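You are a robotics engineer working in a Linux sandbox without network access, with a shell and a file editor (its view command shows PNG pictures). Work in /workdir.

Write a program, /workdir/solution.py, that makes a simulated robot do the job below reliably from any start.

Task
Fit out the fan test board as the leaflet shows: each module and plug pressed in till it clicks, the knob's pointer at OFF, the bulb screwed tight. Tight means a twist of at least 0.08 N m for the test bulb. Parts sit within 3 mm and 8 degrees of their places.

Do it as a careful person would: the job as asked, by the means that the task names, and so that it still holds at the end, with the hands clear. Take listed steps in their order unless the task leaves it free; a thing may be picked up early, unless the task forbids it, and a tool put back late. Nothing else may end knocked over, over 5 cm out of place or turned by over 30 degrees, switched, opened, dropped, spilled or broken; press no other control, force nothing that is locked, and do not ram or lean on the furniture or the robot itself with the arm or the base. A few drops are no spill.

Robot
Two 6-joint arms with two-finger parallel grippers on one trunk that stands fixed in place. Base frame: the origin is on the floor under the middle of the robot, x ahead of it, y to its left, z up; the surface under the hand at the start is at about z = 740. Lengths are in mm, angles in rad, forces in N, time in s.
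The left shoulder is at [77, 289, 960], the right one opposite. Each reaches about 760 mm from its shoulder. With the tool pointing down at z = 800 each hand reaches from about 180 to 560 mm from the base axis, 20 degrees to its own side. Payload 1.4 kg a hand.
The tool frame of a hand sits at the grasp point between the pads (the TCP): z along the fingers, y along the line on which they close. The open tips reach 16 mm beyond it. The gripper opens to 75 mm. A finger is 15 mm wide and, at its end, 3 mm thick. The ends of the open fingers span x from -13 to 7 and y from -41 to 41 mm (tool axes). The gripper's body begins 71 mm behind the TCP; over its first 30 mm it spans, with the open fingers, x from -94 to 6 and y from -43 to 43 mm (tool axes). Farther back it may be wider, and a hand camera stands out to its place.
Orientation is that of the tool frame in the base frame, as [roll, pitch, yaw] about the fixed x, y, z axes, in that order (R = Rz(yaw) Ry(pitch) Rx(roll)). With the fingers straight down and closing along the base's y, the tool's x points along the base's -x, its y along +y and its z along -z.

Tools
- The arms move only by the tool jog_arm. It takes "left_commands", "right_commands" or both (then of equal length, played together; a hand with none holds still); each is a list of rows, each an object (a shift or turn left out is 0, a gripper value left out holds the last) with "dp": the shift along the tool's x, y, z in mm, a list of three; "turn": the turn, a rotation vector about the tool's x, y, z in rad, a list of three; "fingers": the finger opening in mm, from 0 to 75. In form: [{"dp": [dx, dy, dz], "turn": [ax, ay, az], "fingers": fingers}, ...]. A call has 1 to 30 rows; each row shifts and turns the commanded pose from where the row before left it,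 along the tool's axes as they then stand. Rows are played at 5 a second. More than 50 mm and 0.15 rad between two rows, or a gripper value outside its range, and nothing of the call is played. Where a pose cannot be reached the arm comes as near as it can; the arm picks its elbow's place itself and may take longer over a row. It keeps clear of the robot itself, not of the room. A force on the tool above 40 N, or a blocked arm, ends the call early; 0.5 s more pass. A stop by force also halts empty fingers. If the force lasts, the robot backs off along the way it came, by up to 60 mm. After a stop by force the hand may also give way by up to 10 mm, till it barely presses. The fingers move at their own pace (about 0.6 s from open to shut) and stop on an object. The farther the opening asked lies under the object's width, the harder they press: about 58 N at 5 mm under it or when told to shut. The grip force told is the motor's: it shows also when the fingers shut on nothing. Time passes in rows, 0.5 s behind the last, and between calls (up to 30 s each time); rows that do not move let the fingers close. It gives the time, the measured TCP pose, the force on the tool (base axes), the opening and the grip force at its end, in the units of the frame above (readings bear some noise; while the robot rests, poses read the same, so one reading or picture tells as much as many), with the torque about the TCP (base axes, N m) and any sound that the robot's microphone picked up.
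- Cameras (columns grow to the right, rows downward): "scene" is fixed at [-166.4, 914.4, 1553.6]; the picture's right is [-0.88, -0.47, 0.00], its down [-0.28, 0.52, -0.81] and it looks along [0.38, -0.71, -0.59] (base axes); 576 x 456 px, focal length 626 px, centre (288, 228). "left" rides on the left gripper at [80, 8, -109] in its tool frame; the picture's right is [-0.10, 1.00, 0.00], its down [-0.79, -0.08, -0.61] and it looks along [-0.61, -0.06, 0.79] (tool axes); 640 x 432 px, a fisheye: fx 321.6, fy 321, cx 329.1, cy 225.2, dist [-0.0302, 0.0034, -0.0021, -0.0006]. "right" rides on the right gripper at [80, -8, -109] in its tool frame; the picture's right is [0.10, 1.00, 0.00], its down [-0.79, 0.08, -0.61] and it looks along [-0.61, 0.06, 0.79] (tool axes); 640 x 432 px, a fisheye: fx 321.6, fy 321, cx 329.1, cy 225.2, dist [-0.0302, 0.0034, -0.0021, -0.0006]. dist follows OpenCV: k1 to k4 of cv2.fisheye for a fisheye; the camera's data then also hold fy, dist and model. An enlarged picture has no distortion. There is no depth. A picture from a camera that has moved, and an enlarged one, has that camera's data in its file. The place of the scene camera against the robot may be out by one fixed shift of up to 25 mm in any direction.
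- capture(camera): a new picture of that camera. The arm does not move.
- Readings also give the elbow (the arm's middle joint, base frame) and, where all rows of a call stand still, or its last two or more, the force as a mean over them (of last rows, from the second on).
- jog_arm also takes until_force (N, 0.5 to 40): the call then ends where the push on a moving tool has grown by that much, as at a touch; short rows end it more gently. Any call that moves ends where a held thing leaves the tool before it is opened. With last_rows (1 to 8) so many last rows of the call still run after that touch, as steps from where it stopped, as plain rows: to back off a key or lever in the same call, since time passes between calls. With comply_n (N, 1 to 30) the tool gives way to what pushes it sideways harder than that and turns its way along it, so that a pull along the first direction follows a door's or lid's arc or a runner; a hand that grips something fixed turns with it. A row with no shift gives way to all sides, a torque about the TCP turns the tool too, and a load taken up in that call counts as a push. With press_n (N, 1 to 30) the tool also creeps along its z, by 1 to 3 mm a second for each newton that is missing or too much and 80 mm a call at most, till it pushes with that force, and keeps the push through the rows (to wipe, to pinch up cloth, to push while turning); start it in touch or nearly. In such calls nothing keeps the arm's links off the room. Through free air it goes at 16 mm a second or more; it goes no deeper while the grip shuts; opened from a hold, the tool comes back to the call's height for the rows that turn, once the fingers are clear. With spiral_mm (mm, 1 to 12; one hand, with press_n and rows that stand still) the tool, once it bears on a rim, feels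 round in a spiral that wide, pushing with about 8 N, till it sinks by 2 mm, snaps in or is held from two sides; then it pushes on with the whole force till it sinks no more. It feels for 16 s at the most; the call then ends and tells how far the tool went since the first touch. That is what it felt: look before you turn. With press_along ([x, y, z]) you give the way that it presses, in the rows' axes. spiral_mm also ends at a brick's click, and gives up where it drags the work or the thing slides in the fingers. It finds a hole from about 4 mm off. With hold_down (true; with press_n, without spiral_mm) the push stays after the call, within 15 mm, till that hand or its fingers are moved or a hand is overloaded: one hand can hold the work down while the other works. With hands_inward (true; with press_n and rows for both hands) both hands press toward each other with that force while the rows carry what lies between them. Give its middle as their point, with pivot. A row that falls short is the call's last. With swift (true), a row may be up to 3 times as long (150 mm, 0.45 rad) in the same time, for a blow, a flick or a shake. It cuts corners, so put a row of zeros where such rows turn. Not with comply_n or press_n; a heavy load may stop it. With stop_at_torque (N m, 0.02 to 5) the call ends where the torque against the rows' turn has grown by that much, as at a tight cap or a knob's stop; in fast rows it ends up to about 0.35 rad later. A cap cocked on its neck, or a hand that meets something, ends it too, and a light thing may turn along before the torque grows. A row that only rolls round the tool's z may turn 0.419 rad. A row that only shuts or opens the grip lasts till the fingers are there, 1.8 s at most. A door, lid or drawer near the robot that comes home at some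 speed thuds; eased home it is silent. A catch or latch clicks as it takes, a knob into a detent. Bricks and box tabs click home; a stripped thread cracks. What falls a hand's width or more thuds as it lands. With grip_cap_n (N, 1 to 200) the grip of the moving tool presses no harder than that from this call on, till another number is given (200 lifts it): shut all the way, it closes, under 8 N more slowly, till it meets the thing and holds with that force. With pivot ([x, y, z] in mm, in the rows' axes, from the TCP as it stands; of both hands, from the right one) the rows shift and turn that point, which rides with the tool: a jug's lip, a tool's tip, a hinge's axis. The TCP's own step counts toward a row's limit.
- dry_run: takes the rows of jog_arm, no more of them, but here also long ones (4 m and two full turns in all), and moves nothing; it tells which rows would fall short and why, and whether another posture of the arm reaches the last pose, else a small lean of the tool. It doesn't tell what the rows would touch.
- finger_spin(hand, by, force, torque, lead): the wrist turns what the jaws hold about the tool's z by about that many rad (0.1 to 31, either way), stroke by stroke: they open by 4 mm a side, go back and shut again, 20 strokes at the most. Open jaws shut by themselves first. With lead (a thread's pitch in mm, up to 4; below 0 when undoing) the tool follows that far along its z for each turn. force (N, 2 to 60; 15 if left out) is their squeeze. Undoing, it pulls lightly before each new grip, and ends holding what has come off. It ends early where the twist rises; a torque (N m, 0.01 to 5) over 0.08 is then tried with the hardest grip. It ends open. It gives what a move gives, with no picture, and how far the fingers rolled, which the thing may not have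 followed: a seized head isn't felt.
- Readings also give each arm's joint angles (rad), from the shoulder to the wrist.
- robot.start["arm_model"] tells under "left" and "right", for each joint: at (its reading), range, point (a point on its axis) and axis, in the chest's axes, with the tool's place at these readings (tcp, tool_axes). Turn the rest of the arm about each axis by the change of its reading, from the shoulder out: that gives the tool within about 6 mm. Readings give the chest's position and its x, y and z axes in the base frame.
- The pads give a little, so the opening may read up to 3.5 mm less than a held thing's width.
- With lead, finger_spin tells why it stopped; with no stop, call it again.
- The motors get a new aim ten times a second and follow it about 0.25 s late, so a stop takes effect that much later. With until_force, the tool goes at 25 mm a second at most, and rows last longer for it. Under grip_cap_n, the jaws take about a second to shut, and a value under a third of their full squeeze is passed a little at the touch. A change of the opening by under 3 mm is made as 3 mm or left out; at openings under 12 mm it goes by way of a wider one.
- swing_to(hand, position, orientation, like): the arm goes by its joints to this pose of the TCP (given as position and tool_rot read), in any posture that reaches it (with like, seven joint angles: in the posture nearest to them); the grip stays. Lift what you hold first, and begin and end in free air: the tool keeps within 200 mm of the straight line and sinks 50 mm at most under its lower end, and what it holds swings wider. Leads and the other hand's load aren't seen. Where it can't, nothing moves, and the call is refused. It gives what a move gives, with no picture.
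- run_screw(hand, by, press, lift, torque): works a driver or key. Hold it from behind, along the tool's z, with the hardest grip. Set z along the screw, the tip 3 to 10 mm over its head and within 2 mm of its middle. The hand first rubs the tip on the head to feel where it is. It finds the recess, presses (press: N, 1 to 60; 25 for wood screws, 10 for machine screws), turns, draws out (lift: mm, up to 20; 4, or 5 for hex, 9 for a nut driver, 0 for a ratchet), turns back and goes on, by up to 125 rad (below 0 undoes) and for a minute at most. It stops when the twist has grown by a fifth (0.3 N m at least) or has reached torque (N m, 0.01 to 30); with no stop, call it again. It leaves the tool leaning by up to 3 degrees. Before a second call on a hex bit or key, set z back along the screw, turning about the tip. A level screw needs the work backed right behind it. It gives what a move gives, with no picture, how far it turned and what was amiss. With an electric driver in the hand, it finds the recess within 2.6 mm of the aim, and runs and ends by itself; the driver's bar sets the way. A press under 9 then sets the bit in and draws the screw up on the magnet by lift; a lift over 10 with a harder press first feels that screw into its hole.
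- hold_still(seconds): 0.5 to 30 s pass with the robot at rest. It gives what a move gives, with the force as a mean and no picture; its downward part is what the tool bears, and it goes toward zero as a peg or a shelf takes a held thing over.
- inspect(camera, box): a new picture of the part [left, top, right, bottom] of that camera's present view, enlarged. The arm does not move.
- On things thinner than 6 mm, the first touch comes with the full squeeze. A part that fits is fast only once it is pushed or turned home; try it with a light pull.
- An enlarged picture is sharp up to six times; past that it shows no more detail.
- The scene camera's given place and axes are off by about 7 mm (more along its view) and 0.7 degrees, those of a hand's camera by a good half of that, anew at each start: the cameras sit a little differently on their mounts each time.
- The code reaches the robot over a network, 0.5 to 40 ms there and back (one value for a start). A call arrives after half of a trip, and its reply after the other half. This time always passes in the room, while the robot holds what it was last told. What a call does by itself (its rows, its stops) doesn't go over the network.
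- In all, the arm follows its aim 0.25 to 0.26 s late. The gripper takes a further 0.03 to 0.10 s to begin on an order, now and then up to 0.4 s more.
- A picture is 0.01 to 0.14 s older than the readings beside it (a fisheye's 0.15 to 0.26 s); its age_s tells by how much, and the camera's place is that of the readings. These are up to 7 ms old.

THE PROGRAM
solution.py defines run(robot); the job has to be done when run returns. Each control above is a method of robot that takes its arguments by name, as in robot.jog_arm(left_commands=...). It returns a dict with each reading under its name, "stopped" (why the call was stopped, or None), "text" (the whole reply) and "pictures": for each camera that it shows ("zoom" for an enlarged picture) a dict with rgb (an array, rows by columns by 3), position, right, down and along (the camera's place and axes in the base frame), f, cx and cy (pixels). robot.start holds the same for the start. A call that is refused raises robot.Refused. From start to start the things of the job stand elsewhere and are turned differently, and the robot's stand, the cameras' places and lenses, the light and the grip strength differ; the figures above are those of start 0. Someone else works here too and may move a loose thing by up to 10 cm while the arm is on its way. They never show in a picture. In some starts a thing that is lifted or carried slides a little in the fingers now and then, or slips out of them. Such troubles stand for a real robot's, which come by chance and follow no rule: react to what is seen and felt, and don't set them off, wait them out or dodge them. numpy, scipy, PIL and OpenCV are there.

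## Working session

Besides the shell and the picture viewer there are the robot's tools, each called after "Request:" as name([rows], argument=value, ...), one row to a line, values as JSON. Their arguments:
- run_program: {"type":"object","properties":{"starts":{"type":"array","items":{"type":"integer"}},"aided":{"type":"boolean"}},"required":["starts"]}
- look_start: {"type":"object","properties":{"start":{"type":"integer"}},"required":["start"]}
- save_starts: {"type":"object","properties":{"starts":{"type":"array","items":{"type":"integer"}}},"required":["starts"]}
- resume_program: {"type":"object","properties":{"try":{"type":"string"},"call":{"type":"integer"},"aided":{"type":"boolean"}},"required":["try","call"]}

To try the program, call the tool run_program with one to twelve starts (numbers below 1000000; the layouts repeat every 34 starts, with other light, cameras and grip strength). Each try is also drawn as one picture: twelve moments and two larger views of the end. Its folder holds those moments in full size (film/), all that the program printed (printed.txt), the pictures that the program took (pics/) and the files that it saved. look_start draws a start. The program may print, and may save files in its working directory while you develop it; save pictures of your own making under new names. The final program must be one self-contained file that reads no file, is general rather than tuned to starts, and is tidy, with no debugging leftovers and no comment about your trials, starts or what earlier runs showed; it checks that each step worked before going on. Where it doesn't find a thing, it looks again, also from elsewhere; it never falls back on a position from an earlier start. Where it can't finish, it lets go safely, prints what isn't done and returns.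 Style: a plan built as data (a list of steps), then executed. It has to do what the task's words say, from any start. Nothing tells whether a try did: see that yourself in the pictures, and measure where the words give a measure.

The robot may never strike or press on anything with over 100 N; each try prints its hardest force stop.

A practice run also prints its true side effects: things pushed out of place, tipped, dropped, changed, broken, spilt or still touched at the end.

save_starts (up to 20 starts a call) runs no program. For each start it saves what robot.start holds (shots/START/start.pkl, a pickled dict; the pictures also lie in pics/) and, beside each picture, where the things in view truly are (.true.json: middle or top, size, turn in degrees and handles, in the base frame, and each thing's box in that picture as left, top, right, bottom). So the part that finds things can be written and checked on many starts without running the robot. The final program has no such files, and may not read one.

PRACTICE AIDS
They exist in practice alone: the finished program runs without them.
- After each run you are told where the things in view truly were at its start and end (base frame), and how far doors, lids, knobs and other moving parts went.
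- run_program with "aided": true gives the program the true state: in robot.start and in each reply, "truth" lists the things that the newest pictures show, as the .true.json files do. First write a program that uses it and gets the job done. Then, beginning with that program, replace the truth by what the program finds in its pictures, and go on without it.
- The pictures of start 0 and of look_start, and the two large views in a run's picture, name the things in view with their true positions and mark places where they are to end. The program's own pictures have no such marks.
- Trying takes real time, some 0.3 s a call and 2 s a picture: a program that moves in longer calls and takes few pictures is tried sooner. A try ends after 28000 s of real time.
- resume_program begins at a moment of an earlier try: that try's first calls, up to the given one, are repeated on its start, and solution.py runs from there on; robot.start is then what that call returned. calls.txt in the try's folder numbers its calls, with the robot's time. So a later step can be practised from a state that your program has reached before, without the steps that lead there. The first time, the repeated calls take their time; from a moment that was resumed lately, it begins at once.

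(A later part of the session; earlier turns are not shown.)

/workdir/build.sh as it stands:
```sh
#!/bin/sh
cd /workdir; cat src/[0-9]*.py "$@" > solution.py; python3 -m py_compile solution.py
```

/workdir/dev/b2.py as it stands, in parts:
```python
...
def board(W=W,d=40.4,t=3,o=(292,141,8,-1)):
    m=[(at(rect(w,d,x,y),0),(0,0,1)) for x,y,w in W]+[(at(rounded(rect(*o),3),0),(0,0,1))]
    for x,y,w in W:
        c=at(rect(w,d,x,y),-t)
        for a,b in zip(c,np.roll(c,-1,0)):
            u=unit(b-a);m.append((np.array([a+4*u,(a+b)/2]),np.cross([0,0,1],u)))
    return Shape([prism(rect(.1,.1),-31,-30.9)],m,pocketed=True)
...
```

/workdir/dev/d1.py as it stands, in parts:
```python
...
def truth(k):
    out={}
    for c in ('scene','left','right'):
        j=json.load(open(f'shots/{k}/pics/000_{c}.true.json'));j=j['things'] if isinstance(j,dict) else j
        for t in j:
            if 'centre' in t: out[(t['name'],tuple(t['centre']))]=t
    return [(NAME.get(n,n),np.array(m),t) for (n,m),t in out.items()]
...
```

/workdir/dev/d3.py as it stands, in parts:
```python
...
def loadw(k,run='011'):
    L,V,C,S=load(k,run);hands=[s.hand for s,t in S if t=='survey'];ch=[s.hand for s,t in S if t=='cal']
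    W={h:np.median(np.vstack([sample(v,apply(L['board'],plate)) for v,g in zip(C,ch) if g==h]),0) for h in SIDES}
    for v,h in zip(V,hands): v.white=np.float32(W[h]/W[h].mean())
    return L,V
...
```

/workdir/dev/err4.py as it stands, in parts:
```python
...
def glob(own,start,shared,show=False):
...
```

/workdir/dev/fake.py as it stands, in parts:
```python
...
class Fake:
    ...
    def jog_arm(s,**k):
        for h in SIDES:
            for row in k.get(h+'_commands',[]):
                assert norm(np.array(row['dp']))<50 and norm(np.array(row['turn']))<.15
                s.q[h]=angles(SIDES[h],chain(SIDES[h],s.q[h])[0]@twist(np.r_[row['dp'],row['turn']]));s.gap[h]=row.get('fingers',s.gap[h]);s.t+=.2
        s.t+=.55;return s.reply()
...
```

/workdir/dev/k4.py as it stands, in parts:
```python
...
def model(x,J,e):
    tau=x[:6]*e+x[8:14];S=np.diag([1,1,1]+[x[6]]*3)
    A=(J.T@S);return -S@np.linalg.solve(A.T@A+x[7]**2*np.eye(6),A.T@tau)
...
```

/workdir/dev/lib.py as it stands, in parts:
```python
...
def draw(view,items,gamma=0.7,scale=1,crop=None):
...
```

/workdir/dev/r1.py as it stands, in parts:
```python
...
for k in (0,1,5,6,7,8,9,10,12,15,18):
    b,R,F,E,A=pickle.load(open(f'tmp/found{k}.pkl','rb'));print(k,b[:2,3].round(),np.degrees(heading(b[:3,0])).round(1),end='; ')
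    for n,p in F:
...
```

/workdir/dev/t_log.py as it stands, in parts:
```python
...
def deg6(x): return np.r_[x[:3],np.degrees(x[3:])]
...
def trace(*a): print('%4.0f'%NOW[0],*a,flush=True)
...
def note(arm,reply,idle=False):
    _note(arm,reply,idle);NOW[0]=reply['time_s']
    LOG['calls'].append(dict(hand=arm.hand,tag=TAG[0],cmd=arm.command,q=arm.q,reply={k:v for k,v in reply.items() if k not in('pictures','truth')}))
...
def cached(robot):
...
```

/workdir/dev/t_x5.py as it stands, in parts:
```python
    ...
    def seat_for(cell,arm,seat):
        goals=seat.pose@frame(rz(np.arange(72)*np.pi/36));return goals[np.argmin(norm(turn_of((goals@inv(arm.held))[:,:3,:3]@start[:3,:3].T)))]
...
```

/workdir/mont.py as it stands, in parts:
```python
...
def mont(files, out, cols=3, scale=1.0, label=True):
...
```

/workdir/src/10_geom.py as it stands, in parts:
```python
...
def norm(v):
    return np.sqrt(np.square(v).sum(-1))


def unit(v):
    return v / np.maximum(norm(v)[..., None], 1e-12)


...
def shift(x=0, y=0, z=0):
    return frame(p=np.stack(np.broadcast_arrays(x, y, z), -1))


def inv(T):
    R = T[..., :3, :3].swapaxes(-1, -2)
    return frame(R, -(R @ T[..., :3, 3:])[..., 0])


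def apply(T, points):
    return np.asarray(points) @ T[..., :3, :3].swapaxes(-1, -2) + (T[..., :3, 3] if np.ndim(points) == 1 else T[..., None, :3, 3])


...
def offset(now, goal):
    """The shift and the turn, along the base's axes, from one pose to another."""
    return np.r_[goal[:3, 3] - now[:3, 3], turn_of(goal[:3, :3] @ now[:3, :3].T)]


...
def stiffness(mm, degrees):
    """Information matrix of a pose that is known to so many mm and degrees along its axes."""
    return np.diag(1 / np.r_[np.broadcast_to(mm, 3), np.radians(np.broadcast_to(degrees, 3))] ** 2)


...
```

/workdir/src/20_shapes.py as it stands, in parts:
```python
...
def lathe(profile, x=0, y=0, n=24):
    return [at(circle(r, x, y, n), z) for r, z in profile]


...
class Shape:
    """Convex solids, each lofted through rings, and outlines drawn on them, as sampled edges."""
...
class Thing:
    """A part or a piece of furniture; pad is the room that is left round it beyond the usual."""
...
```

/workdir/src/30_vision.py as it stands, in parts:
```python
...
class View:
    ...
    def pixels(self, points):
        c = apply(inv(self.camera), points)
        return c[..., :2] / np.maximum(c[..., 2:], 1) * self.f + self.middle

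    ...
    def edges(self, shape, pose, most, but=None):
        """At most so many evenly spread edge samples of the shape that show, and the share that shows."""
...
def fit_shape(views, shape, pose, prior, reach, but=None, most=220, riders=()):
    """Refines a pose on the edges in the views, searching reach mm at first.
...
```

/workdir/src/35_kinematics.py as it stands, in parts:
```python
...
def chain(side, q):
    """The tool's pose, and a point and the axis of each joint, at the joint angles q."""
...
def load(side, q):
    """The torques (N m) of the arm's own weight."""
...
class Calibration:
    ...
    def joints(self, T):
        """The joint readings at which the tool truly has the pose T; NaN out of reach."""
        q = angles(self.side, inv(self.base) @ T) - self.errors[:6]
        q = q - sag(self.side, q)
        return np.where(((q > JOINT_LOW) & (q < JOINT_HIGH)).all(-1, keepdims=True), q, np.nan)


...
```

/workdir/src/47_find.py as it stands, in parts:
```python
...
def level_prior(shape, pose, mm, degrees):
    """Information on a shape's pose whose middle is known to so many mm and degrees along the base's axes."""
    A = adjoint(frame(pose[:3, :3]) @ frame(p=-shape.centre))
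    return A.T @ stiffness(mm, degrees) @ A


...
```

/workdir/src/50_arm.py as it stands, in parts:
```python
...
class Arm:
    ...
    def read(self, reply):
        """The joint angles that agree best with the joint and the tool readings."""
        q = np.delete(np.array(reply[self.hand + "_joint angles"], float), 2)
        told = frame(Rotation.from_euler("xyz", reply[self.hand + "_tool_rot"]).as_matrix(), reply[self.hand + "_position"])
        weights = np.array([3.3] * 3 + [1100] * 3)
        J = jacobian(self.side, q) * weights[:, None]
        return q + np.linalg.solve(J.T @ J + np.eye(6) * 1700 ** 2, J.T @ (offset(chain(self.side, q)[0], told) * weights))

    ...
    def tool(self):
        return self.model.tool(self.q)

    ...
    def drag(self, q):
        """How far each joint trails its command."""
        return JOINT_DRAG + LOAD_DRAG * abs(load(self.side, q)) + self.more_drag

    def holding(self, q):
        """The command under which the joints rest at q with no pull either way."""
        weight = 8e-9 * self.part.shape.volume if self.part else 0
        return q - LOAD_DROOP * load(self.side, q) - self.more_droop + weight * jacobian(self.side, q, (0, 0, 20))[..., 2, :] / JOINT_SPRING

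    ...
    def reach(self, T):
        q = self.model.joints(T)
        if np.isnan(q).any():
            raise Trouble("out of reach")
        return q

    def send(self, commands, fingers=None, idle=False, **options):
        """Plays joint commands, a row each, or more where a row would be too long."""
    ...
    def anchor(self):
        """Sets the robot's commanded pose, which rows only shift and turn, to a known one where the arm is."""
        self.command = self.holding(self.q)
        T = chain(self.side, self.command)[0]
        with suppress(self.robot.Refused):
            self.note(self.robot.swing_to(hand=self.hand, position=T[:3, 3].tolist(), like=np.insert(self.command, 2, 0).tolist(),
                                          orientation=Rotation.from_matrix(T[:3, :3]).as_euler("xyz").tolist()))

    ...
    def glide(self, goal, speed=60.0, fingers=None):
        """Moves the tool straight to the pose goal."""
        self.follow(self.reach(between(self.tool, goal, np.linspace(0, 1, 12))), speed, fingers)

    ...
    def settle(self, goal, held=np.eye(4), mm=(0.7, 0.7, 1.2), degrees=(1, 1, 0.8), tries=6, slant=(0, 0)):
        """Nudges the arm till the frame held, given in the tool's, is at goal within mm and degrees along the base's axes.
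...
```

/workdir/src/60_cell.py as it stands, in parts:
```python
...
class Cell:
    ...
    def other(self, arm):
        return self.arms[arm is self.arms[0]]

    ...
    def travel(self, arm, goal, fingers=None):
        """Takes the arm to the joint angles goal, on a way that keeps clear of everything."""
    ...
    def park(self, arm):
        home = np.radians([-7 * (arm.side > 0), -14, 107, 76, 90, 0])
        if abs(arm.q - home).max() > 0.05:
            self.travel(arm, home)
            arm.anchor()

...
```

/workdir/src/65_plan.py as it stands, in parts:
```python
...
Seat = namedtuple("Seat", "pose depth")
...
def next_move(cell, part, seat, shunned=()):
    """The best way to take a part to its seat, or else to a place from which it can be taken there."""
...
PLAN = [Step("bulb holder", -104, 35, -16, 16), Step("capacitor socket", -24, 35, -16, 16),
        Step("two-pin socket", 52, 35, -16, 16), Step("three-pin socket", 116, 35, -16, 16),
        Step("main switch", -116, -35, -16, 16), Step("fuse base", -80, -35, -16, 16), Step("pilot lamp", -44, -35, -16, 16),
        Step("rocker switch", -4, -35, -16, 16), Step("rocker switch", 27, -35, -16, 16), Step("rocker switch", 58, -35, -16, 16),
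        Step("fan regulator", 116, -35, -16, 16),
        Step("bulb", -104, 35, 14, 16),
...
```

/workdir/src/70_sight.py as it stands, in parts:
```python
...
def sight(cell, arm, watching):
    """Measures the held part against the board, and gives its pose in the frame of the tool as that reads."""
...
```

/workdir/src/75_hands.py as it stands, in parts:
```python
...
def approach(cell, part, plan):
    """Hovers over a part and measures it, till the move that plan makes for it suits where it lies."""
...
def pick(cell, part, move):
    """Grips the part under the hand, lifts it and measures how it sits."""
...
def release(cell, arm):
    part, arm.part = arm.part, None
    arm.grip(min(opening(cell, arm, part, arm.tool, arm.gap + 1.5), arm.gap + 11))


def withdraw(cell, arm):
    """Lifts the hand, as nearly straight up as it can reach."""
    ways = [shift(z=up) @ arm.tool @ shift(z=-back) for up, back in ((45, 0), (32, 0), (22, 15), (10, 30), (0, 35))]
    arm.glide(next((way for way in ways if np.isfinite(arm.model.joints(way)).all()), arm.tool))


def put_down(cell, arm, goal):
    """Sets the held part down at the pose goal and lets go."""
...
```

View /workdir/start0/pics/000_scene.png

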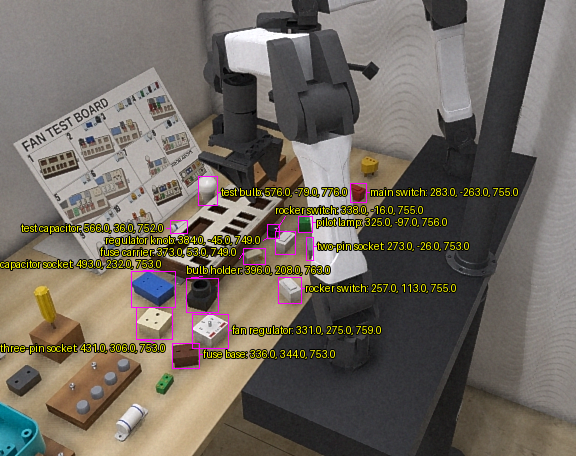

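```bash
cd /workdir && cat > dev/t_x6.py <<'EOF'


def bear(arm,force,rows=3,**options):
    T0,T1=(chain(arm.side,arm.model.joints(T))[0] for T in (arm.tool,shift(z=-5)@arm.tool))
    down=unit((inv(chain(arm.side,arm.command)[0])[:3,:3]@(T1-T0)[:3,3]))
    t=NOW[0]
    reply=arm.robot.jog_arm(**{arm.hand+'_commands':[{'dp':[0,0,0]}]*rows},press_n=force,press_along=down.tolist(),**options)
    arm.command=arm.holding(arm.read(reply));arm.note(reply)
    extra={k:v for k,v in reply.items() if not k.startswith(('left','right','chest')) and k not in('pictures','text','truth')}
    trace('bear',force,options,'%.1fs'%(NOW[0]-t),extra,'F',reply[arm.hand+'_wrist_force'],'gap',arm.gap)
    if not hasattr(bear,'once'): bear.once=1;print(reply['text'])
def pulses(arm):
    for j in (3,1,2,4,0):
        for extra in (0.3,0.6,1.0,1.5):
            out=[]
            for way in (1,1,1,-1,-1,-1):
                q0=arm.q;hold=arm.holding(q0);kick=hold.copy();kick[j]+=way*(arm.drag(q0)[j]+math.radians(extra))
                arm.send([kick,hold,hold]);out.append(np.degrees(arm.q-q0)[j]*way)
            trace('pulse j%d +%.1f'%(j+1,extra),np.array(out))
def insert2(cell,arm,seat,off):
    part=arm.part;arm.heard.clear()
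    goal=seat_for(cell,arm,seat);rim=shift(z=seat.depth)@goal
    cell.park(cell.other(arm));cell.travel(arm,arm.reach(shift(z=20)@rim@inv(arm.held)))
    if not hasattr(insert2,'once'): insert2.once=1;pulses(arm);arm.glide(shift(z=20)@rim@inv(arm.held))
    aim=sight(cell,arm,False);low=shift(*off,3)@rim
    arm.glide(shift(z=8)@low@inv(aim),40);aim=sight(cell,arm,False);arm.glide(low@inv(aim),40)
    arm.settle(low,aim,(1,1,2),(1.5,1.5,.8),3);aim=sight(cell,arm,False)
    trace('start',deg6(offset(rim,part.pose)))
    bear(arm,22,spiral_mm=4);trace('after',deg6(offset(goal,arm.tool@aim)))
    arm.anchor();trace('anchored',deg6(offset(goal,arm.tool@aim)))
    if not arm.heard:
        bear(arm,30,10);trace('after',deg6(offset(goal,arm.tool@aim)));arm.anchor()
    sight(cell,arm,False);trace('stands',deg6(offset(goal,part.pose)))
    release(cell,arm);part.pose=goal;cell.fitted.append(part);withdraw(cell,arm)
def main(robot):
    cell=cached(robot)
    for a in cell.arms: a.anchor()
    for n,off in zip((3,4,5,6,7,10),((0,0),(2.2,0),(0,2.2),(-2,-2),(3,0),(0,-1))):
        step=PLAN[n]
        seat=Seat(cell.board@shift(step.x,step.y,step.z),step.depth);trace('=====',n,step.kind)
        try:
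            for hop in range(4):
                part=min((p for p in cell.parts if p.kind==step.kind and p not in cell.fitted),key=lambda p:norm(p.middle-[380,0,750]))
                move=approach(cell,part,lambda p:next_move(cell,p,seat));pick(cell,part,move)
                if move.seated: insert2(cell,move.arm,seat,off);break
                put_down(cell,move.arm,move.goal)
        except Trouble as e:
            trace('TROUBLE',e)
            if any(a.part for a in cell.arms): return
EOF
./build.sh dev/t_log.py dev/t_x6.py && python3 -c "import solution"
```

```text
(no output)
```

Request:
run_program(starts=[8])

```text
start 8: the program ran to its end; ended at 416 s after 262 calls; force stops 0; side effects: none; picture: runs/017_start8/film.png
truly, at the start (base frame, mm): bulb holder middle [456.0, 224.0, 763.0], turned 103.0 degrees; capacitor socket middle [357.0, 203.0, 753.0], turned -102.0 degrees; two-pin socket middle [277.0, -361.0, 753.0], turned 97.0 degrees; three-pin socket middle [286.0, 327.0, 753.0], turned -37.0 degrees; main switch middle [372.0, 90.0, 755.0], turned -26.0 degrees; fuse base middle [558.0, 245.0, 753.0], turned 1.0 degrees; pilot lamp middle [253.0, -69.0, 756.0], turned -62.0 degrees; rocker switch middle [281.0, 36.0, 755.0], turned -87.0 degrees; rocker switch middle [343.0, -125.0, 755.0], turned 53.0 degrees; rocker switch middle [363.0, 18.0, 755.0], turned -167.0 degrees; fan regulator middle [361.0, 300.0, 759.0], turned -8.0 degrees; test bulb middle [517.0, -287.0, 782.0], turned -87.0 degrees; fuse carrier middle [579.0, 65.0, 749.0], turned -169.0 degrees; regulator knob middle [298.0, -15.0, 749.0], turned 157.0 degrees; test capacitor middle [372.0, -329.0, 752.0], turned -165.0 degrees; test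 capacitor middle [534.0, -349.0, 752.0], turned 118.0 degrees
truly, at the end (base frame, mm): bulb holder middle [456.0, 224.0, 763.0], turned 103.0 degrees; capacitor socket middle [357.0, 203.0, 753.0], turned -102.0 degrees; two-pin socket middle [277.0, -361.0, 753.0], turned 97.0 degrees; three-pin socket middle [588.0, -131.0, 761.0], turned -126.0 degrees; main switch middle [450.0, 141.0, 796.0], turned 90.0 degrees; fuse base middle [443.0, 108.0, 787.0], turned -90.0 degrees; pilot lamp middle [441.0, 72.0, 780.0], turned -90.0 degrees; rocker switch middle [281.0, 36.0, 755.0], turned -87.0 degrees; rocker switch middle [343.0, -125.0, 755.0], turned 53.0 degrees; rocker switch middle [450.0, 28.0, 796.0], turned -90.0 degrees; fan regulator middle [441.0, -88.0, 783.0], turned -90.0 degrees; test bulb middle [517.0, -287.0, 782.0], turned -87.0 degrees; fuse carrier middle [579.0, 65.0, 749.0], turned -169.0 degrees; regulator knob middle [298.0, -15.0, 749.0], turned 157.0 degrees; test capacitor middle [372.0, -329.0, 752.0], turned -165.0 degrees; test capacitor middle [534.0, -349.0, 752.0], turned 118.0 degrees
0.18 0.83 0.55 0.06 0.16 0.55]
 351 reg 0.62 [-0.96 -0.9   0.09 -0.01 -0.01 -0.21]
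 351 held 0.72 shown 0.81 [ 0.19  0.03 -0.38  0.04 -0.02 -0.02]
 352 reg 0.63 [-0.66 -0.37 -0.11 -0.06  0.08 -0.04]
 352 held 0.73 shown 0.81 [ 0.03  0.08  0.02 -0.06  0.01 -0.07]
 354 reg 0.62 [-0.59 -0.65 -0.1  -0.01  0.05 -0.05]
 354 held 0.77 shown 0.79 [ 0.02  0.08  0.06 -0.07  0.15 -0.14]
 354 start [ 2.82 -0.3   1.07  0.09  0.26  0.09]
 373 bear 22 {'spiral_mm': 4} 18.6s {'stopped': None, 'time_s': 372.9, 'the left tool went since the first touch': [0.8, 0.2, -0.3]} F [6.6, -2.6, 10.8] gap 24.7
 373 after [ 6.68 -5.12 14.82 -2.18 -3.12  0.08]
 374 anchored [ 8.45 -4.01 16.14 -2.38 -3.2   0.35]
 376 bear 30 {} 2.5s {'stopped': None, 'time_s': 376.2} F [0.6, 0.7, 21.8] gap 24.7
 376 after [ 7.72 -5.53 13.14 -2.59 -3.53  0.25]
 377 reg 0.63 [-0.46 -0.28 -0.09  0.06  0.   -0.04]
 377 held 0.77 shown 0.79 [ 0.9   0.04 -0.39 -0.24  2.02 -0.12]
 377 stands [ 7.98 -3.34 16.3  -2.36 -1.64  0.49]
 380 ===== 10 fan regulator
 380 fan regulator left cost 1.0 22@72 > 22@0 True
 384 locate 0.83 shown 1.00 [-2.63  2.55  0.43  1.73  3.71  0.03]
 390 at grip [-1.07  0.36 -0.49 -0.04  0.22  0.18] 63.8 48.0
 393 held 0.83 shown 0.87 [ 0.45  1.52 -0.57  0.11  0.19  0.06]
 399 reg 0.62 [-0.69 -0.57 -0.37 -0.09  0.02 -0.08]
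 399 held 0.64 shown 0.87 [ 0.21  0.09 -0.38 -0.39  0.37 -0.07]
 401 reg 0.60 [-0.22 -0.82 -0.16 -0.08  0.11 -0.01]
 401 held 0.63 shown 0.87 [ 0.1   0.05 -0.58 -0.31 -0.49 -0.1 ]
 403 reg 0.60 [-0.4  -1.04 -0.38  0.05  0.12  0.04]
 403 held 0.66 shown 0.87 [ 0.47  0.2  -0.44 -0.16  0.51  0.06]
 403 start [-1.07 -0.83  3.63  0.35  0.39  0.17]
 409 bear 22 {'spiral_mm': 4} 5.8s {'stopped': 'stopped in row 3 (left hand): it sank and bears again, or is held from two sides; the commanded pose is now the measured one', 'time_s': 408.6, 'the left tool went since the first touch': [-0.4, 0.8, -13.7], 'stopped in row 3 (left hand)': 'it sank and bears again, or is held from two sides; the commanded pose is now the measured one'} F [-0.8, -0.9, 3.1] gap 46.8
 409 after [-0.6  -0.22  1.14 -0.12 -0.16  0.27]
 409 anchored [-0.74 -0.2   1.68 -0.11 -0.14  0.27]
 412 bear 30 {} 2.5s {'stopped': None, 'time_s': 411.9, 'heard': 'snap'} F [0.1, -1.3, 18.0] gap 46.8
 412 after [-0.9  -0.78 -2.63  0.06 -0.55  0.16]
 413 reg 0.54 [-0.71 -0.71 -0.05 -0.01  0.1  -0.  ]
 413 held 0.58 shown 0.65 [0.28 0.07 0.27 0.02 0.65 0.12]
 413 stands [-0.82  0.04  0.01  0.12 -0.08 -0.14]
cpu 5.829666032
```

```bash
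cd /workdir && grep -v " reg \| held " runs/017_start8/printed.txt | cut -c1-420
```

```text
   2 ===== 3 three-pin socket
   2 three-pin socket left cost 1.6 37@52 > 37@0 True
   8 locate 0.86 shown 1.00 [-0.74  2.23 -0.43  0.53 -0.07  0.11]
  13 at grip [0.13 0.18 0.86 0.06 0.02 0.  ] 64.1 48.0
  28 pulse j4 +0.3 [-0.14  0.01 -0.    0.01 -0.01 -0.01]
  35 pulse j4 +0.6 [ 0.43 -0.15  0.02  0.06  0.14 -0.02]
  41 pulse j4 +1.0 [ 0.    0.    0.08 -0.01 -0.    0.22]
  48 pulse j4 +1.5 [0.31 0.34 0.05 0.07 0.33 0.15]
  55 pulse j2 +0.3 [ 0.08 -0.01 -0.11 -0.   -0.   -0.01]
  61 pulse j2 +0.6 [ 0.1  -0.01  0.05  0.01  0.14 -0.04]
  68 pulse j2 +1.0 [ 0.07  0.19  0.02  0.08  0.01 -0.06]
  75 pulse j2 +1.5 [ 0.05  0.38 -0.01 -0.03 -0.07 -0.03]
  82 pulse j3 +0.3 [0.08 0.5  0.31 0.08 0.   0.12]
  88 pulse j3 +0.6 [-0.03  0.12  0.6  -0.08 -0.11  0.  ]
  95 pulse j3 +1.0 [0.7  0.12 0.29 0.53 0.05 0.  ]
 102 pulse j3 +1.5 [ 1.27  0.63  1.09  1.41  1.17 -0.97]
 109 pulse j5 +0.3 [ 0.   -0.    0.02  0.01 -0.03  0.05]
 115 pulse j5 +0.6 [ 0.12  0.08  0.01  0.02 -0.    0.11]
 122 pulse j5 +1.0 [0.26 0.15 0.12 0.14 0.19 0.22]
 129 pulse j5 +1.5 [0.46 0.42 0.38 0.49 0.3  0.31]
 135 pulse j1 +0.3 [-0.01  0.01 -0.02 -0.05 -0.11  0.04]
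 142 pulse j1 +0.6 [0.2  0.06 0.31 0.26 0.01 0.11]
 149 pulse j1 +1.0 [0.41 0.5  0.49 0.32 0.19 0.2 ]
 156 pulse j1 +1.5 [0.41 0.58 0.59 0.45 0.49 0.5 ]
 164 start [-0.26 -0.07  4.23  0.22 -0.22 -0.04]
 184 bear 22 {'spiral_mm': 4} 20.0s {'stopped': None, 'time_s': 184.4, 'the left tool went since the first touch': [0.6, 0.1, -0.1]} F [1.6, -3.7, 10.4] gap 46.8
time_s: 184.4
left_position: [513.6, -100.4, 818.1]
left_tool_rot: [-2.934, 0.829, -2.972]
left_wrist_force: [1.6, -3.7, 10.4]
left_mean force: [-0.26, -0.5, 8.4]
left_torque: [-0.03, 0.18, 0.04]
left_grip_width: 46.8
left_finger_force: 52.2
left_joint angles: [0.817, 0.984, 0.0, 1.189, 0.257, 2.08, 0.702]
left_elbow: [224.1, 125.0, 1106.1]
right_position: [268.3, -299.8, 1021.3]
right_tool_rot: [3.142, 0.196, 3.141]
right_wrist_force: [0.5, 0.4, -0.5]
right_mean force: [0.01, -0.01, -0.07]
right_torque: [0.01, 0.02, 0.04]
right_grip_width: 74.9
right_finger_force: 0.1
right_joint angles: [0.0, -0.241, 0.0, 1.855, 1.33, 1.571, 0.0]
right_elbow: [17.1, -299.9, 1216.1]
left joints allow a turn about the tool's z of: [2.793, -1.222]
the left tool went since the first touch: [0.6, 0.1, -0.1]
chest position: [-0.2, -0.0, 959.9]
chest axes: [[1.0, 0.0, 0.0003], [0.0, 1.0, -0.0001], [-0.0003, 0.0001, 1.0]]
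 184 after [ 14.24 -13.4   14.97  -7.76 -10.32   1.77]
 185 anchored [ 17.17 -12.18  18.53  -7.83 -10.89   2.33]
 188 bear 30 {} 2.6s {'stopped': None, 'time_s': 187.7} F [-6.3, 5.0, 11.4] gap 46.8
 188 after [ 33.91 -32.45  21.12 -12.21 -15.45   2.23]
 188 stands [ 34.44 -32.71  24.08 -12.19 -15.29   2.07]
 192 ===== 4 main switch
 192 main switch left cost 0.5 0@-115 > 0@0 True
 199 locate 0.83 shown 1.00 [-1.26 -1.41 -0.93  0.21  0.59 -0.05]
 206 at grip [-1.14  0.79 -0.55  0.53 -0.   -0.13] 33.6 26.0
 221 start [ 2.74 -0.9   3.67 -0.16 -0.2   0.23]
 239 bear 22 {'spiral_mm': 4} 18.6s {'stopped': None, 'time_s': 239.3, 'the left tool went since the first touch': [0.5, 0.0, -0.3]} F [3.6, -0.9, 9.8] gap 24.7
 239 after [ 8.69 -4.24 13.54 -0.76 -0.75  0.6 ]
 240 anchored [ 9.17 -3.   15.18 -0.84 -0.81  0.69]
 242 bear 30 {} 2.5s {'stopped': None, 'time_s': 242.5} F [2.8, -0.1, 22.4] gap 24.7
 242 after [ 8.54 -4.28 12.61 -0.92 -0.92  0.63]
 243 stands [ 8.37 -2.92 15.87 -1.11 -0.76  0.65]
 246 ===== 5 fuse base
 246 fuse base left cost 0.6 14@0 > 14@-89 True
 249 locate 0.82 shown 1.00 [ 0.56 -0.   -0.42  0.33 -0.69 -0.06]
 257 at grip [ 3.02 -0.17  1.63 -0.42 -0.78  0.17] 59.8 44.0
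 272 start [ 0.99 -8.74 -5.08 -4.43 -0.44 -0.06]
 291 bear 22 {'spiral_mm': 4} 18.9s {'stopped': None, 'time_s': 291.3, 'the left tool went since the first touch': [-0.4, 0.5, -0.8]} F [-0.1, 0.1, 10.3] gap 42.7
 291 after [  9.18 -12.68   5.38  -5.76  -4.48  -0.24]
 292 anchored [ 10.76 -11.62   6.79  -5.81  -4.65   0.02]
 295 bear 30 {} 2.5s {'stopped': None, 'time_s': 294.6} F [-4.5, 1.8, 25.0] gap 42.7
 295 after [ 10.28 -13.16   3.88  -5.89  -4.69   0.04]
 295 stands [ 11.61 -19.49   1.88  -7.38  -4.99   0.13]
 299 ===== 6 pilot lamp
 299 pilot lamp left cost 0.4 5@-152 > 0@-89 True
 302 locate 0.87 shown 1.00 [ 2.88  0.71  0.32  2.17 -4.45 -0.04]
 306 at grip [ 0.69  0.94 -0.24  0.03  0.01  0.14] 59.8 44.0
 319 start [-1.95 -1.23  4.1   0.37 -0.13  0.2 ]
 332 after [ 0.66  0.08 -0.1   0.9  -1.25  0.22]
 333 anchored [ 1.13  1.02  0.58  0.88 -1.25  0.34]
 333 stands [ 0.54 -0.98 -0.79 -0.05 -1.22  0.19]
 336 ===== 7 rocker switch
 336 rocker switch left cost 0.5 4@-71 > 7@0 True
 338 locate 0.80 shown 1.00 [-0.02 -0.18 -0.92 -3.29 -0.53 -0.49]
 342 at grip [ 0.71  0.33  0.24 -0.11 -0.02  0.08] 39.8 26.0
 354 start [ 2.82 -0.3   1.07  0.09  0.26  0.09]
 373 bear 22 {'spiral_mm': 4} 18.6s {'stopped': None, 'time_s': 372.9, 'the left tool went since the first touch': [0.8, 0.2, -0.3]} F [6.6, -2.6, 10.8] gap 24.7
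 373 after [ 6.68 -5.12 14.82 -2.18 -3.12  0.08]
 374 anchored [ 8.45 -4.01 16.14 -2.38 -3.2   0.35]
 376 bear 30 {} 2.5s {'stopped': None, 'time_s': 376.2} F [0.6, 0.7, 21.8] gap 24.7
 376 after [ 7.72 -5.53 13.14 -2.59 -3.53  0.25]
 377 stands [ 7.98 -3.34 16.3  -2.36 -1.64  0.49]
 380 ===== 10 fan regulator
 380 fan regulator left cost 1.0 22@72 > 22@0 True
 384 locate 0.83 shown 1.00 [-2.63  2.55  0.43  1.73  3.71  0.03]
 390 at grip [-1.07  0.36 -0.49 -0.04  0.22  0.18] 63.8 48.0
 403 start [-1.07 -0.83  3.63  0.35  0.39  0.17]
 409 after [-0.6  -0.22  1.14 -0.12 -0.16  0.27]
 409 anchored [-0.74 -0.2   1.68 -0.11 -0.14  0.27]
 412 bear 30 {} 2.5s {'stopped': None, 'time_s': 411.9, 'heard': 'snap'} F [0.1, -1.3, 18.0] gap 46.8
 412 after [-0.9  -0.78 -2.63  0.06 -0.55  0.16]
 413 stands [-0.82  0.04  0.01  0.12 -0.08 -0.14]
cpu 5.829666032
```

```bash
cd /workdir
cat dev/v1.py; python3 - <<'EOF'
import json,glob
for k in (0,5,8):
    j=json.load(open(glob.glob(f'/workdir/shots/{k}/pics/*scene.true.json')[0]))
    for t in (j if isinstance(j,list) else j['things']):
        if 'bulb' in t['name']: print(k,t)
EOF
grep -n "held\|locate\|stands\|stroke" runs/016_start0/printed.txt | sed -n 1,60p | cut -c1-150
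```

```text
from dev.lib import *
def load_run(run):
    L=pickle.load(open(run+'/log.pkl','rb'));files=sorted(glob.glob(run+'/pics/*_zoom.png'),key=lambda f:int(f.split('/')[-1].split('_')[0]));L['files']=files;return L
def getview(L,n):
    m=L['shots'][n];f=L['files'][n];j=dict(rgb=np.ascontiguousarray(cv2.imread(f)[...,::-1]),f=m['f'],cx=m['cx'],cy=m['cy'])
    model=Calibration(SIDES[m['hand']],L['errors'][m['hand']]);tool=m['camera']@inv(model.mount)
    return View(j,m['camera'],finger_covers(tool,m['gap'],1.),(1,1,1)),m
if __name__=='__main__':
    L=load_run(sys.argv[1]);ims=[];kind=sys.argv[2]
    for t in sys.argv[3:]:
      for n,m in enumerate(L['shots']):
        if abs(m['time']-float(t))<.6:
            v,m=getview(L,n);things=[Thing(*p) for p in m['parts']];c=[p for p in things if p.kind.startswith(kind)]
            part=min(c,key=lambda p:-p.middle[2]);v.covers=[(p,.4) for p in things]
            f=fit_shape([v],part.shape,part.pose,stiffness(2,3),3,but=part)
            near=[(p.shape,p.pose,(0,255,0),p) for p in things if norm(p.middle-part.middle)<45 and p is not part]
            uv=v.pixels(f.pose[:3,3]+12*UP);r=38*v.f/norm(part.middle-v.eye);M=np.array([[200/r,0,200-uv[0]*200/r],[0,200/r,200-uv[1]*200/r]])
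            raw=draw(v,[]);im=draw(v,[(part.shape,f.pose,(0,0,255),part)]+near)
            ims+=[cv2.warpAffine(x,M,(400,400),flags=cv2.INTER_CUBIC)[::-1,::-1] for x in (raw,im)];print(n,m['hand'],v.size,'%.2f'%f.score)
    mont([np.ascontiguousarray(i) for i in ims],'tmp/m.png',4)
0 {'name': 'bulb holder', 'centre': [396.0, 208.0, 763.0], 'size': [48.0, 44.0, 46.0], 'yaw': 97.0, 'tilt': 0, 'foot_top_z': [740.0, 786.0], 'box': [186, 278, 218, 312]}
0 {'name': 'test bulb', 'centre': [576.0, -79.0, 776.0], 'size': [45.0, 45.0, 72.0], 'yaw': 157.0, 'tilt': 0, 'foot_top_z': [740.0, 812.0], 'box': [198, 176, 217, 205]}
5 {'name': 'bulb holder', 'centre': [599.0, 363.0, 763.0], 'size': [48.0, 44.0, 46.0], 'yaw': 89.0, 'tilt': 0, 'foot_top_z': [740.0, 786.0], 'box': [86, 180, 115, 206]}
5 {'name': 'test bulb', 'centre': [615.0, -211.0, 759.0], 'size': [45.0, 45.0, 72.0], 'yaw': 84.0, 'tilt': 78, 'foot_top_z': [726.0, 792.0], 'box': [330, 95, 350, 126]}
8 {'name': 'bulb holder', 'centre': [456.0, 224.0, 763.0], 'size': [48.0, 44.0, 46.0], 'yaw': 103.0, 'tilt': 0, 'foot_top_z': [740.0, 786.0]}
8 {'name': 'test bulb', 'centre': [517.0, -287.0, 782.0], 'size': [45.0, 45.0, 72.0], 'yaw': -87.0, 'tilt': 0, 'foot_top_z': [745.0, 818.0], 'box': [398, 228, 419, 250]}
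3:   8 locate 0.72 shown 1.00 [ 1.37  0.38 -0.52  0.16 -0.05 -0.43]
5:  15 held 0.76 shown 0.83 [ 0.15 -0.63 -0.61 -0.52 -0.05 -0.34]
7:  20 held 0.65 shown 0.82 [-0.13 -0.15  0.31  0.41  0.49  0.67]
11:  22 held 0.70 shown 0.81 [ 0.14 -0.12  0.12  0.13  0.21  0.12]
23:  42 locate 0.60 shown 0.74 [ 1.4  -1.4  -2.19 -0.8   0.23 -1.37]
25:  53 held 0.54 shown 0.81 [-2.22 -0.34  1.31  3.07 -2.44  3.16]
28:  59 held 0.59 shown 0.84 [-1.55 -0.06  1.84 -0.66 -2.18 -0.49]
32:  63 held 0.56 shown 0.83 [ 0.96  0.15 -1.21  1.78  1.82  2.01]
36:  71 held 0.59 shown 0.85 [ 0.02  0.05  0.29 -0.19  0.24 -0.04]
43:  81 held 0.56 shown 0.70 [ 1.42  0.08 -1.17  1.77  2.92  1.98]
46:  83 held 0.58 shown 0.88 [-1.61 -0.05  1.    1.33 -3.39  1.24]
53:  94 held 0.58 shown 0.71 [ 0.84  0.05 -0.7   0.28  1.28  0.27]
58: 100 held 0.51 shown 0.87 [ 0.61  0.35 -1.41  1.81  1.11  2.83]
63: 110 held 0.51 shown 0.87 [ 0.42 -0.2  -0.02 -3.9   0.56 -4.63]
68: 116 held 0.49 shown 0.87 [-0.02 -0.03 -0.13  0.16 -0.    0.14]
73: 126 held 0.51 shown 0.87 [-0.24  0.06  0.16  0.49 -0.31  0.8 ]
78: 132 held 0.50 shown 0.87 [ 0.24 -0.29 -0.01  1.47  0.28  0.99]
83: 138 held 0.51 shown 0.87 [-0.19  0.39 -0.04 -2.99 -0.19 -2.39]
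88: 142 held 0.49 shown 0.87 [ 0.09 -0.2   0.03 -0.15  0.08 -0.68]
93: 148 held 0.50 shown 0.87 [0.04 0.03 0.06 1.25 0.01 1.32]
98: 158 held 0.50 shown 0.87 [-0.94 -0.07 -1.14 -1.33  0.08 -1.37]
103: 164 held 0.50 shown 0.87 [ 0.92  0.1   1.05  1.09 -0.    1.33]
108: 168 held 0.51 shown 0.87 [-0.88  0.01 -0.9  -1.61 -0.1  -1.58]
113: 178 held 0.51 shown 0.87 [ 0.86 -0.13  0.91  1.42 -0.    1.25]
118: 189 held 0.46 shown 0.88 [-0.36  0.18 -0.11  4.35 -0.37  5.1 ]
128: 200 held 0.58 shown 0.58 [-3.01 -0.37  2.69  1.78 -3.83  1.02]
129: 200 stands [-0.45  0.46  6.13  0.68 -2.5  -2.49]
130: 209 stroke 0 [ 0.4  -0.73  0.21 -0.06 -0.09 -0.09] F [-1.3, 0.1, 0.4] T [0.03, -0.01, 0.03] grip 13.7 43.0 ['snap']
132: 209 held 0.65 shown 0.59 [-0.7  -0.61  0.42  1.18 -1.27  0.11]
133: 209 stands [  0.38  -0.64   6.26  -1.78  -3.84 -63.47]
137: 231 stroke 1 [ 0.38 -1.    0.66 -0.09 -0.02 -0.15] F [0.5, -0.9, 0.1] T [0.02, 0.0, -0.02] grip 7.4 42.0 ['snap']
```

```bash
cd /workdir && cat > dev/w1.py <<'EOF'
from dev.d3 import *
# bulb close-ups from all survey views
ims=[]
for k in (0,1,5,6,7,8,9,10,12,15,18):
    L,V=loadw(k);b,R,F,E,A=pickle.load(open(f'tmp/found{k}.pkl','rb'));P=[p for n,p in F if n=='bulb'][0];t=Thing('bulb',P)
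    c=[]
    for v in V:
        sh=v.edges(t.shape,P,60)[1]
        if sh>.9: c.append((abs(unit(v.eye-t.middle)@P[:3,2]),v))
    if not c: continue
    v=min(c,key=lambda x:x[0])[1];f=fit_shape([v],t.shape,P,stiffness(3,4),3)
    S=330;uv=v.pixels(t.middle);r=48*v.f/norm(t.middle-v.eye);M=np.array([[S/2/r,0,S/2-uv[0]*S/2/r],[0,S/2/r,S/2-uv[1]*S/2/r]])
    print(k,round(min(x[0] for x in c),2),round(f.score,2))
    if k in(5,18,0,9,12,7):ims+=[np.ascontiguousarray(cv2.warpAffine(x,M,(S,S),flags=cv2.INTER_CUBIC)[::-1,::-1]) for x in (draw(v,[]),draw(v,[(t.shape,f.pose)]))]
mont(ims,'tmp/m.png',4)
EOF
python3 -m dev.w1
```

```text
0 0.5 0.63
1 0.93 0.75
5 0.16 0.63
6 0.9 0.66
7 0.65 0.55
8 0.93 0.67
9 0.63 0.76
10 0.81 0.63
12 0.81 0.71
15 0.23 0.68
18 0.13 0.66
```

View /workdir/tmp/m.png

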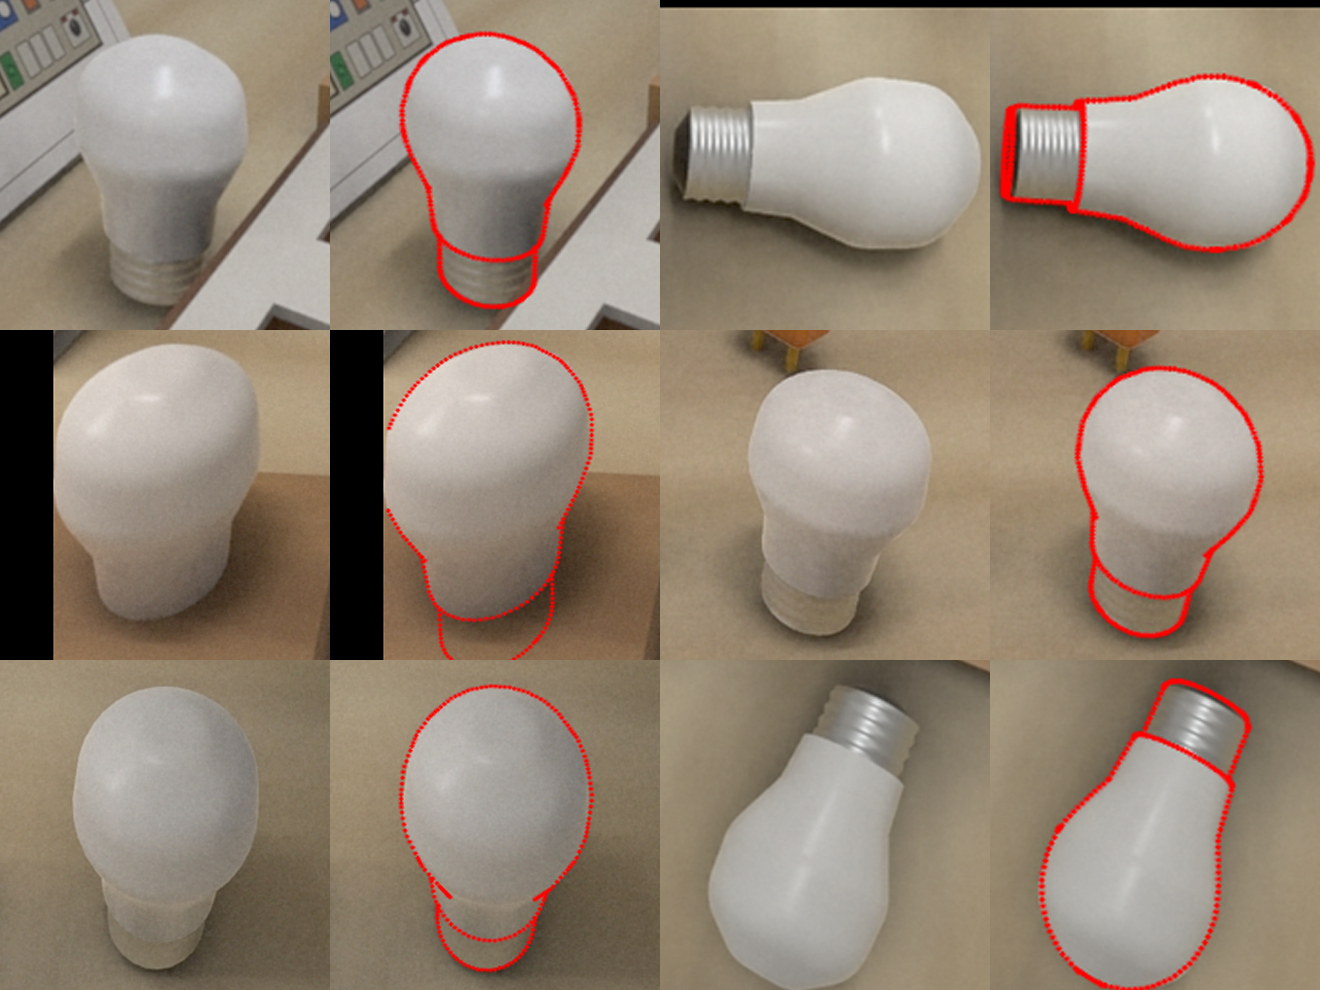

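```bash
cd /workdir && cat > dev/w2.py <<'EOF'
from dev.d3 import *
ims=[]
for k in (5,15):
    L,V=loadw(k);b,R,F,E,A=pickle.load(open(f'tmp/found{k}.pkl','rb'));P=[p for n,p in F if n=='bulb'][0];t=Thing('bulb',P)
    vs=[v for v in V if v.edges(t.shape,P,60)[1]>.9]
    v=min(vs,key=lambda v:abs(unit(v.eye-t.middle)@P[:3,2]));P=fit_shape([v],t.shape,P,level_prior(t.shape,P,(5,5,.5),(3,3,5)),3).pose
    a=P[:3,2];w=unit(np.cross(a,v.eye-t.middle));print(k,len(vs),P[:3,3],np.degrees(np.arccos(a[2])),norm(v.eye-t.middle))
    s=14;Z,Rr=np.meshgrid(np.arange(-6,78,1/s),np.arange(-26,26,1/s));pts=P[:3,3]+Z[...,None]*a+Rr[...,None]*w
    im=cv2.remap(v.rgb[...,::-1].copy(),v.pixels(pts).astype(np.float32),None,cv2.INTER_CUBIC);im=np.clip((im.astype(float)-60)*1.8,0,255).astype(np.uint8)
    for z in range(0,75,5): cv2.line(im,((z+6)*s,0),((z+6)*s,im.shape[0]),(0,0,200),1);cv2.putText(im,str(z),((z+6)*s+2,14),0,.5,(255,0,0))
    for r in range(-25,26,5): cv2.line(im,(0,(r+26)*s),(im.shape[1],(r+26)*s),(0,0,200),1);cv2.putText(im,str(r),(2,(r+26)*s),0,.5,(255,0,0))
    ims.append(im)
cv2.imwrite('tmp/m.png',np.vstack(ims))
EOF
python3 -m dev.w2
```

```text
5 3 [ 564.95 -208.12  753.31] 78.67740884495892 358.8407912281253
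15 2 [ 730.23 -244.78  743.31] 7.357120910847476 458.08482361931067
```

View /workdir/tmp/m.png

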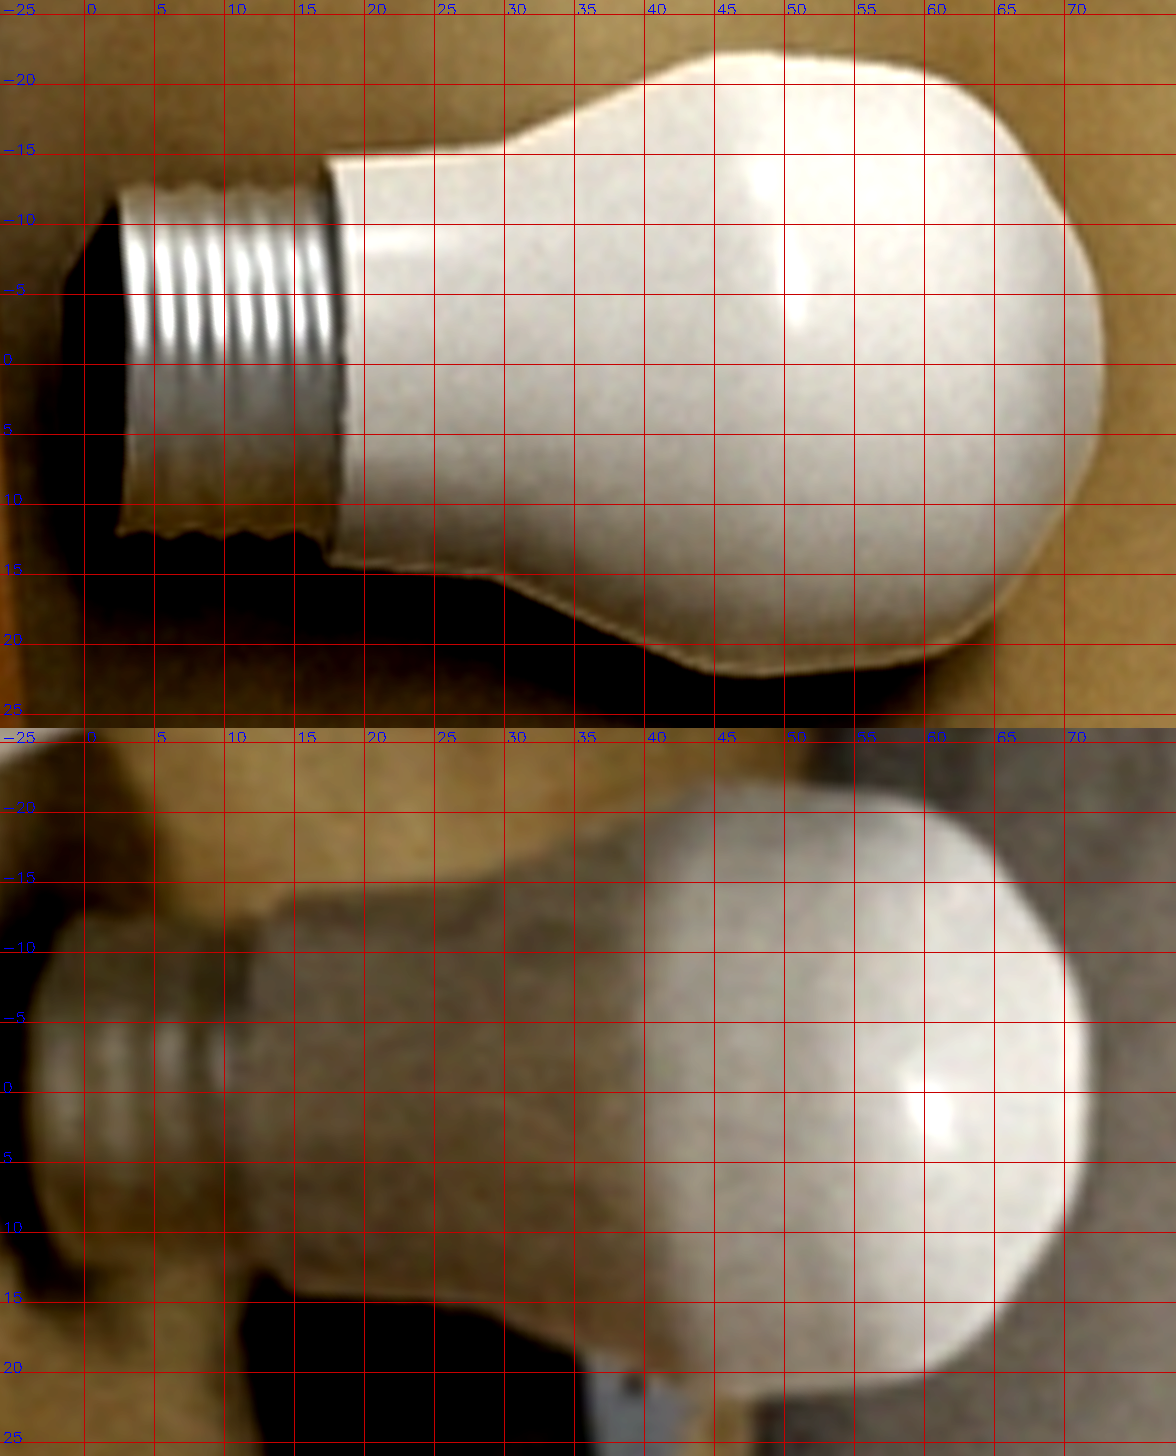

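```bash
cd /workdir && cat > dev/w3.py <<'EOF'
from dev.d3 import *
def bulb(s,tip=3.6):
    L=lambda p:lathe(np.array(p)*s,n=32)
    return Shape([L([(5.5,0),(12.3,tip),(12.3,18.7)]),L([(14.6,18.5),(15.5,31)]),L([(13.4,26),(21.2,43),(22.3,46.8),(22.2,51),(20.9,60.5),(19,63.8),(16,66.6),(8,72),(3,73.4)])],spacing=1.5)
sh=bulb(1);out=[]
for k in (0,1,5,6,7,8,9,10,12,15,18):
    L,V=loadw(k);b,R,F,E,A=pickle.load(open(f'tmp/found{k}.pkl','rb'));P=[p for n,p in F if n=='bulb'][0]
    tr=[m for n,m,j in truth(k) if n=='bulb']
    r=[]
    for v in V:
        if v.edges(sh,P,60)[1]>.9:
            f=fit_shape([v],sh,P,level_prior(sh,P,15,3),4);f=fit_shape([v],sh,f.pose,level_prior(sh,P,15,3),1.5,most=400)
            r.append((round(f.score,2),round(apply(f.pose,sh.centre)[2]-(tr[0][2] if tr else np.nan),1),round(v.eye[2]-775)))
    print(k,tr[0][2] if tr else '',[tuple(map(float,x)) for x in r])
EOF
python3 -m dev.w3
```

```text
0 776.0 [(0.78, 1.9, 198.0), (0.84, 0.5, 303.0), (0.71, 2.6, 147.0)]
1 776.0 [(0.87, 2.7, 302.0), (0.88, 2.5, 300.0)]
5 759.0 [(0.77, 1.5, 189.0), (0.81, -0.7, 301.0), (0.81, 0.8, 300.0), (0.83, 1.1, 237.0)]
6 776.0 [(0.83, 2.7, 193.0), (0.91, 1.3, 300.0)]
7 782.0 [(0.71, 2.1, 142.0), (0.94, 2.3, 301.0), (0.72, 2.0, 155.0)]
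8 782.0 [(0.8, 3.2, 295.0), (0.94, 2.2, 299.0)]
9 776.0 [(0.85, 2.0, 190.0)]
10 782.0 [(0.96, 2.2, 299.0), (0.76, 1.6, 197.0)]
12 776.0 [(0.93, 2.0, 298.0), (0.82, 2.5, 199.0)]
15 776.0 [(0.81, 3.0, 144.0), (0.74, 2.1, 156.0), (0.75, 0.6, 106.0)]
18 759.0 [(0.73, -0.5, 301.0)]
```

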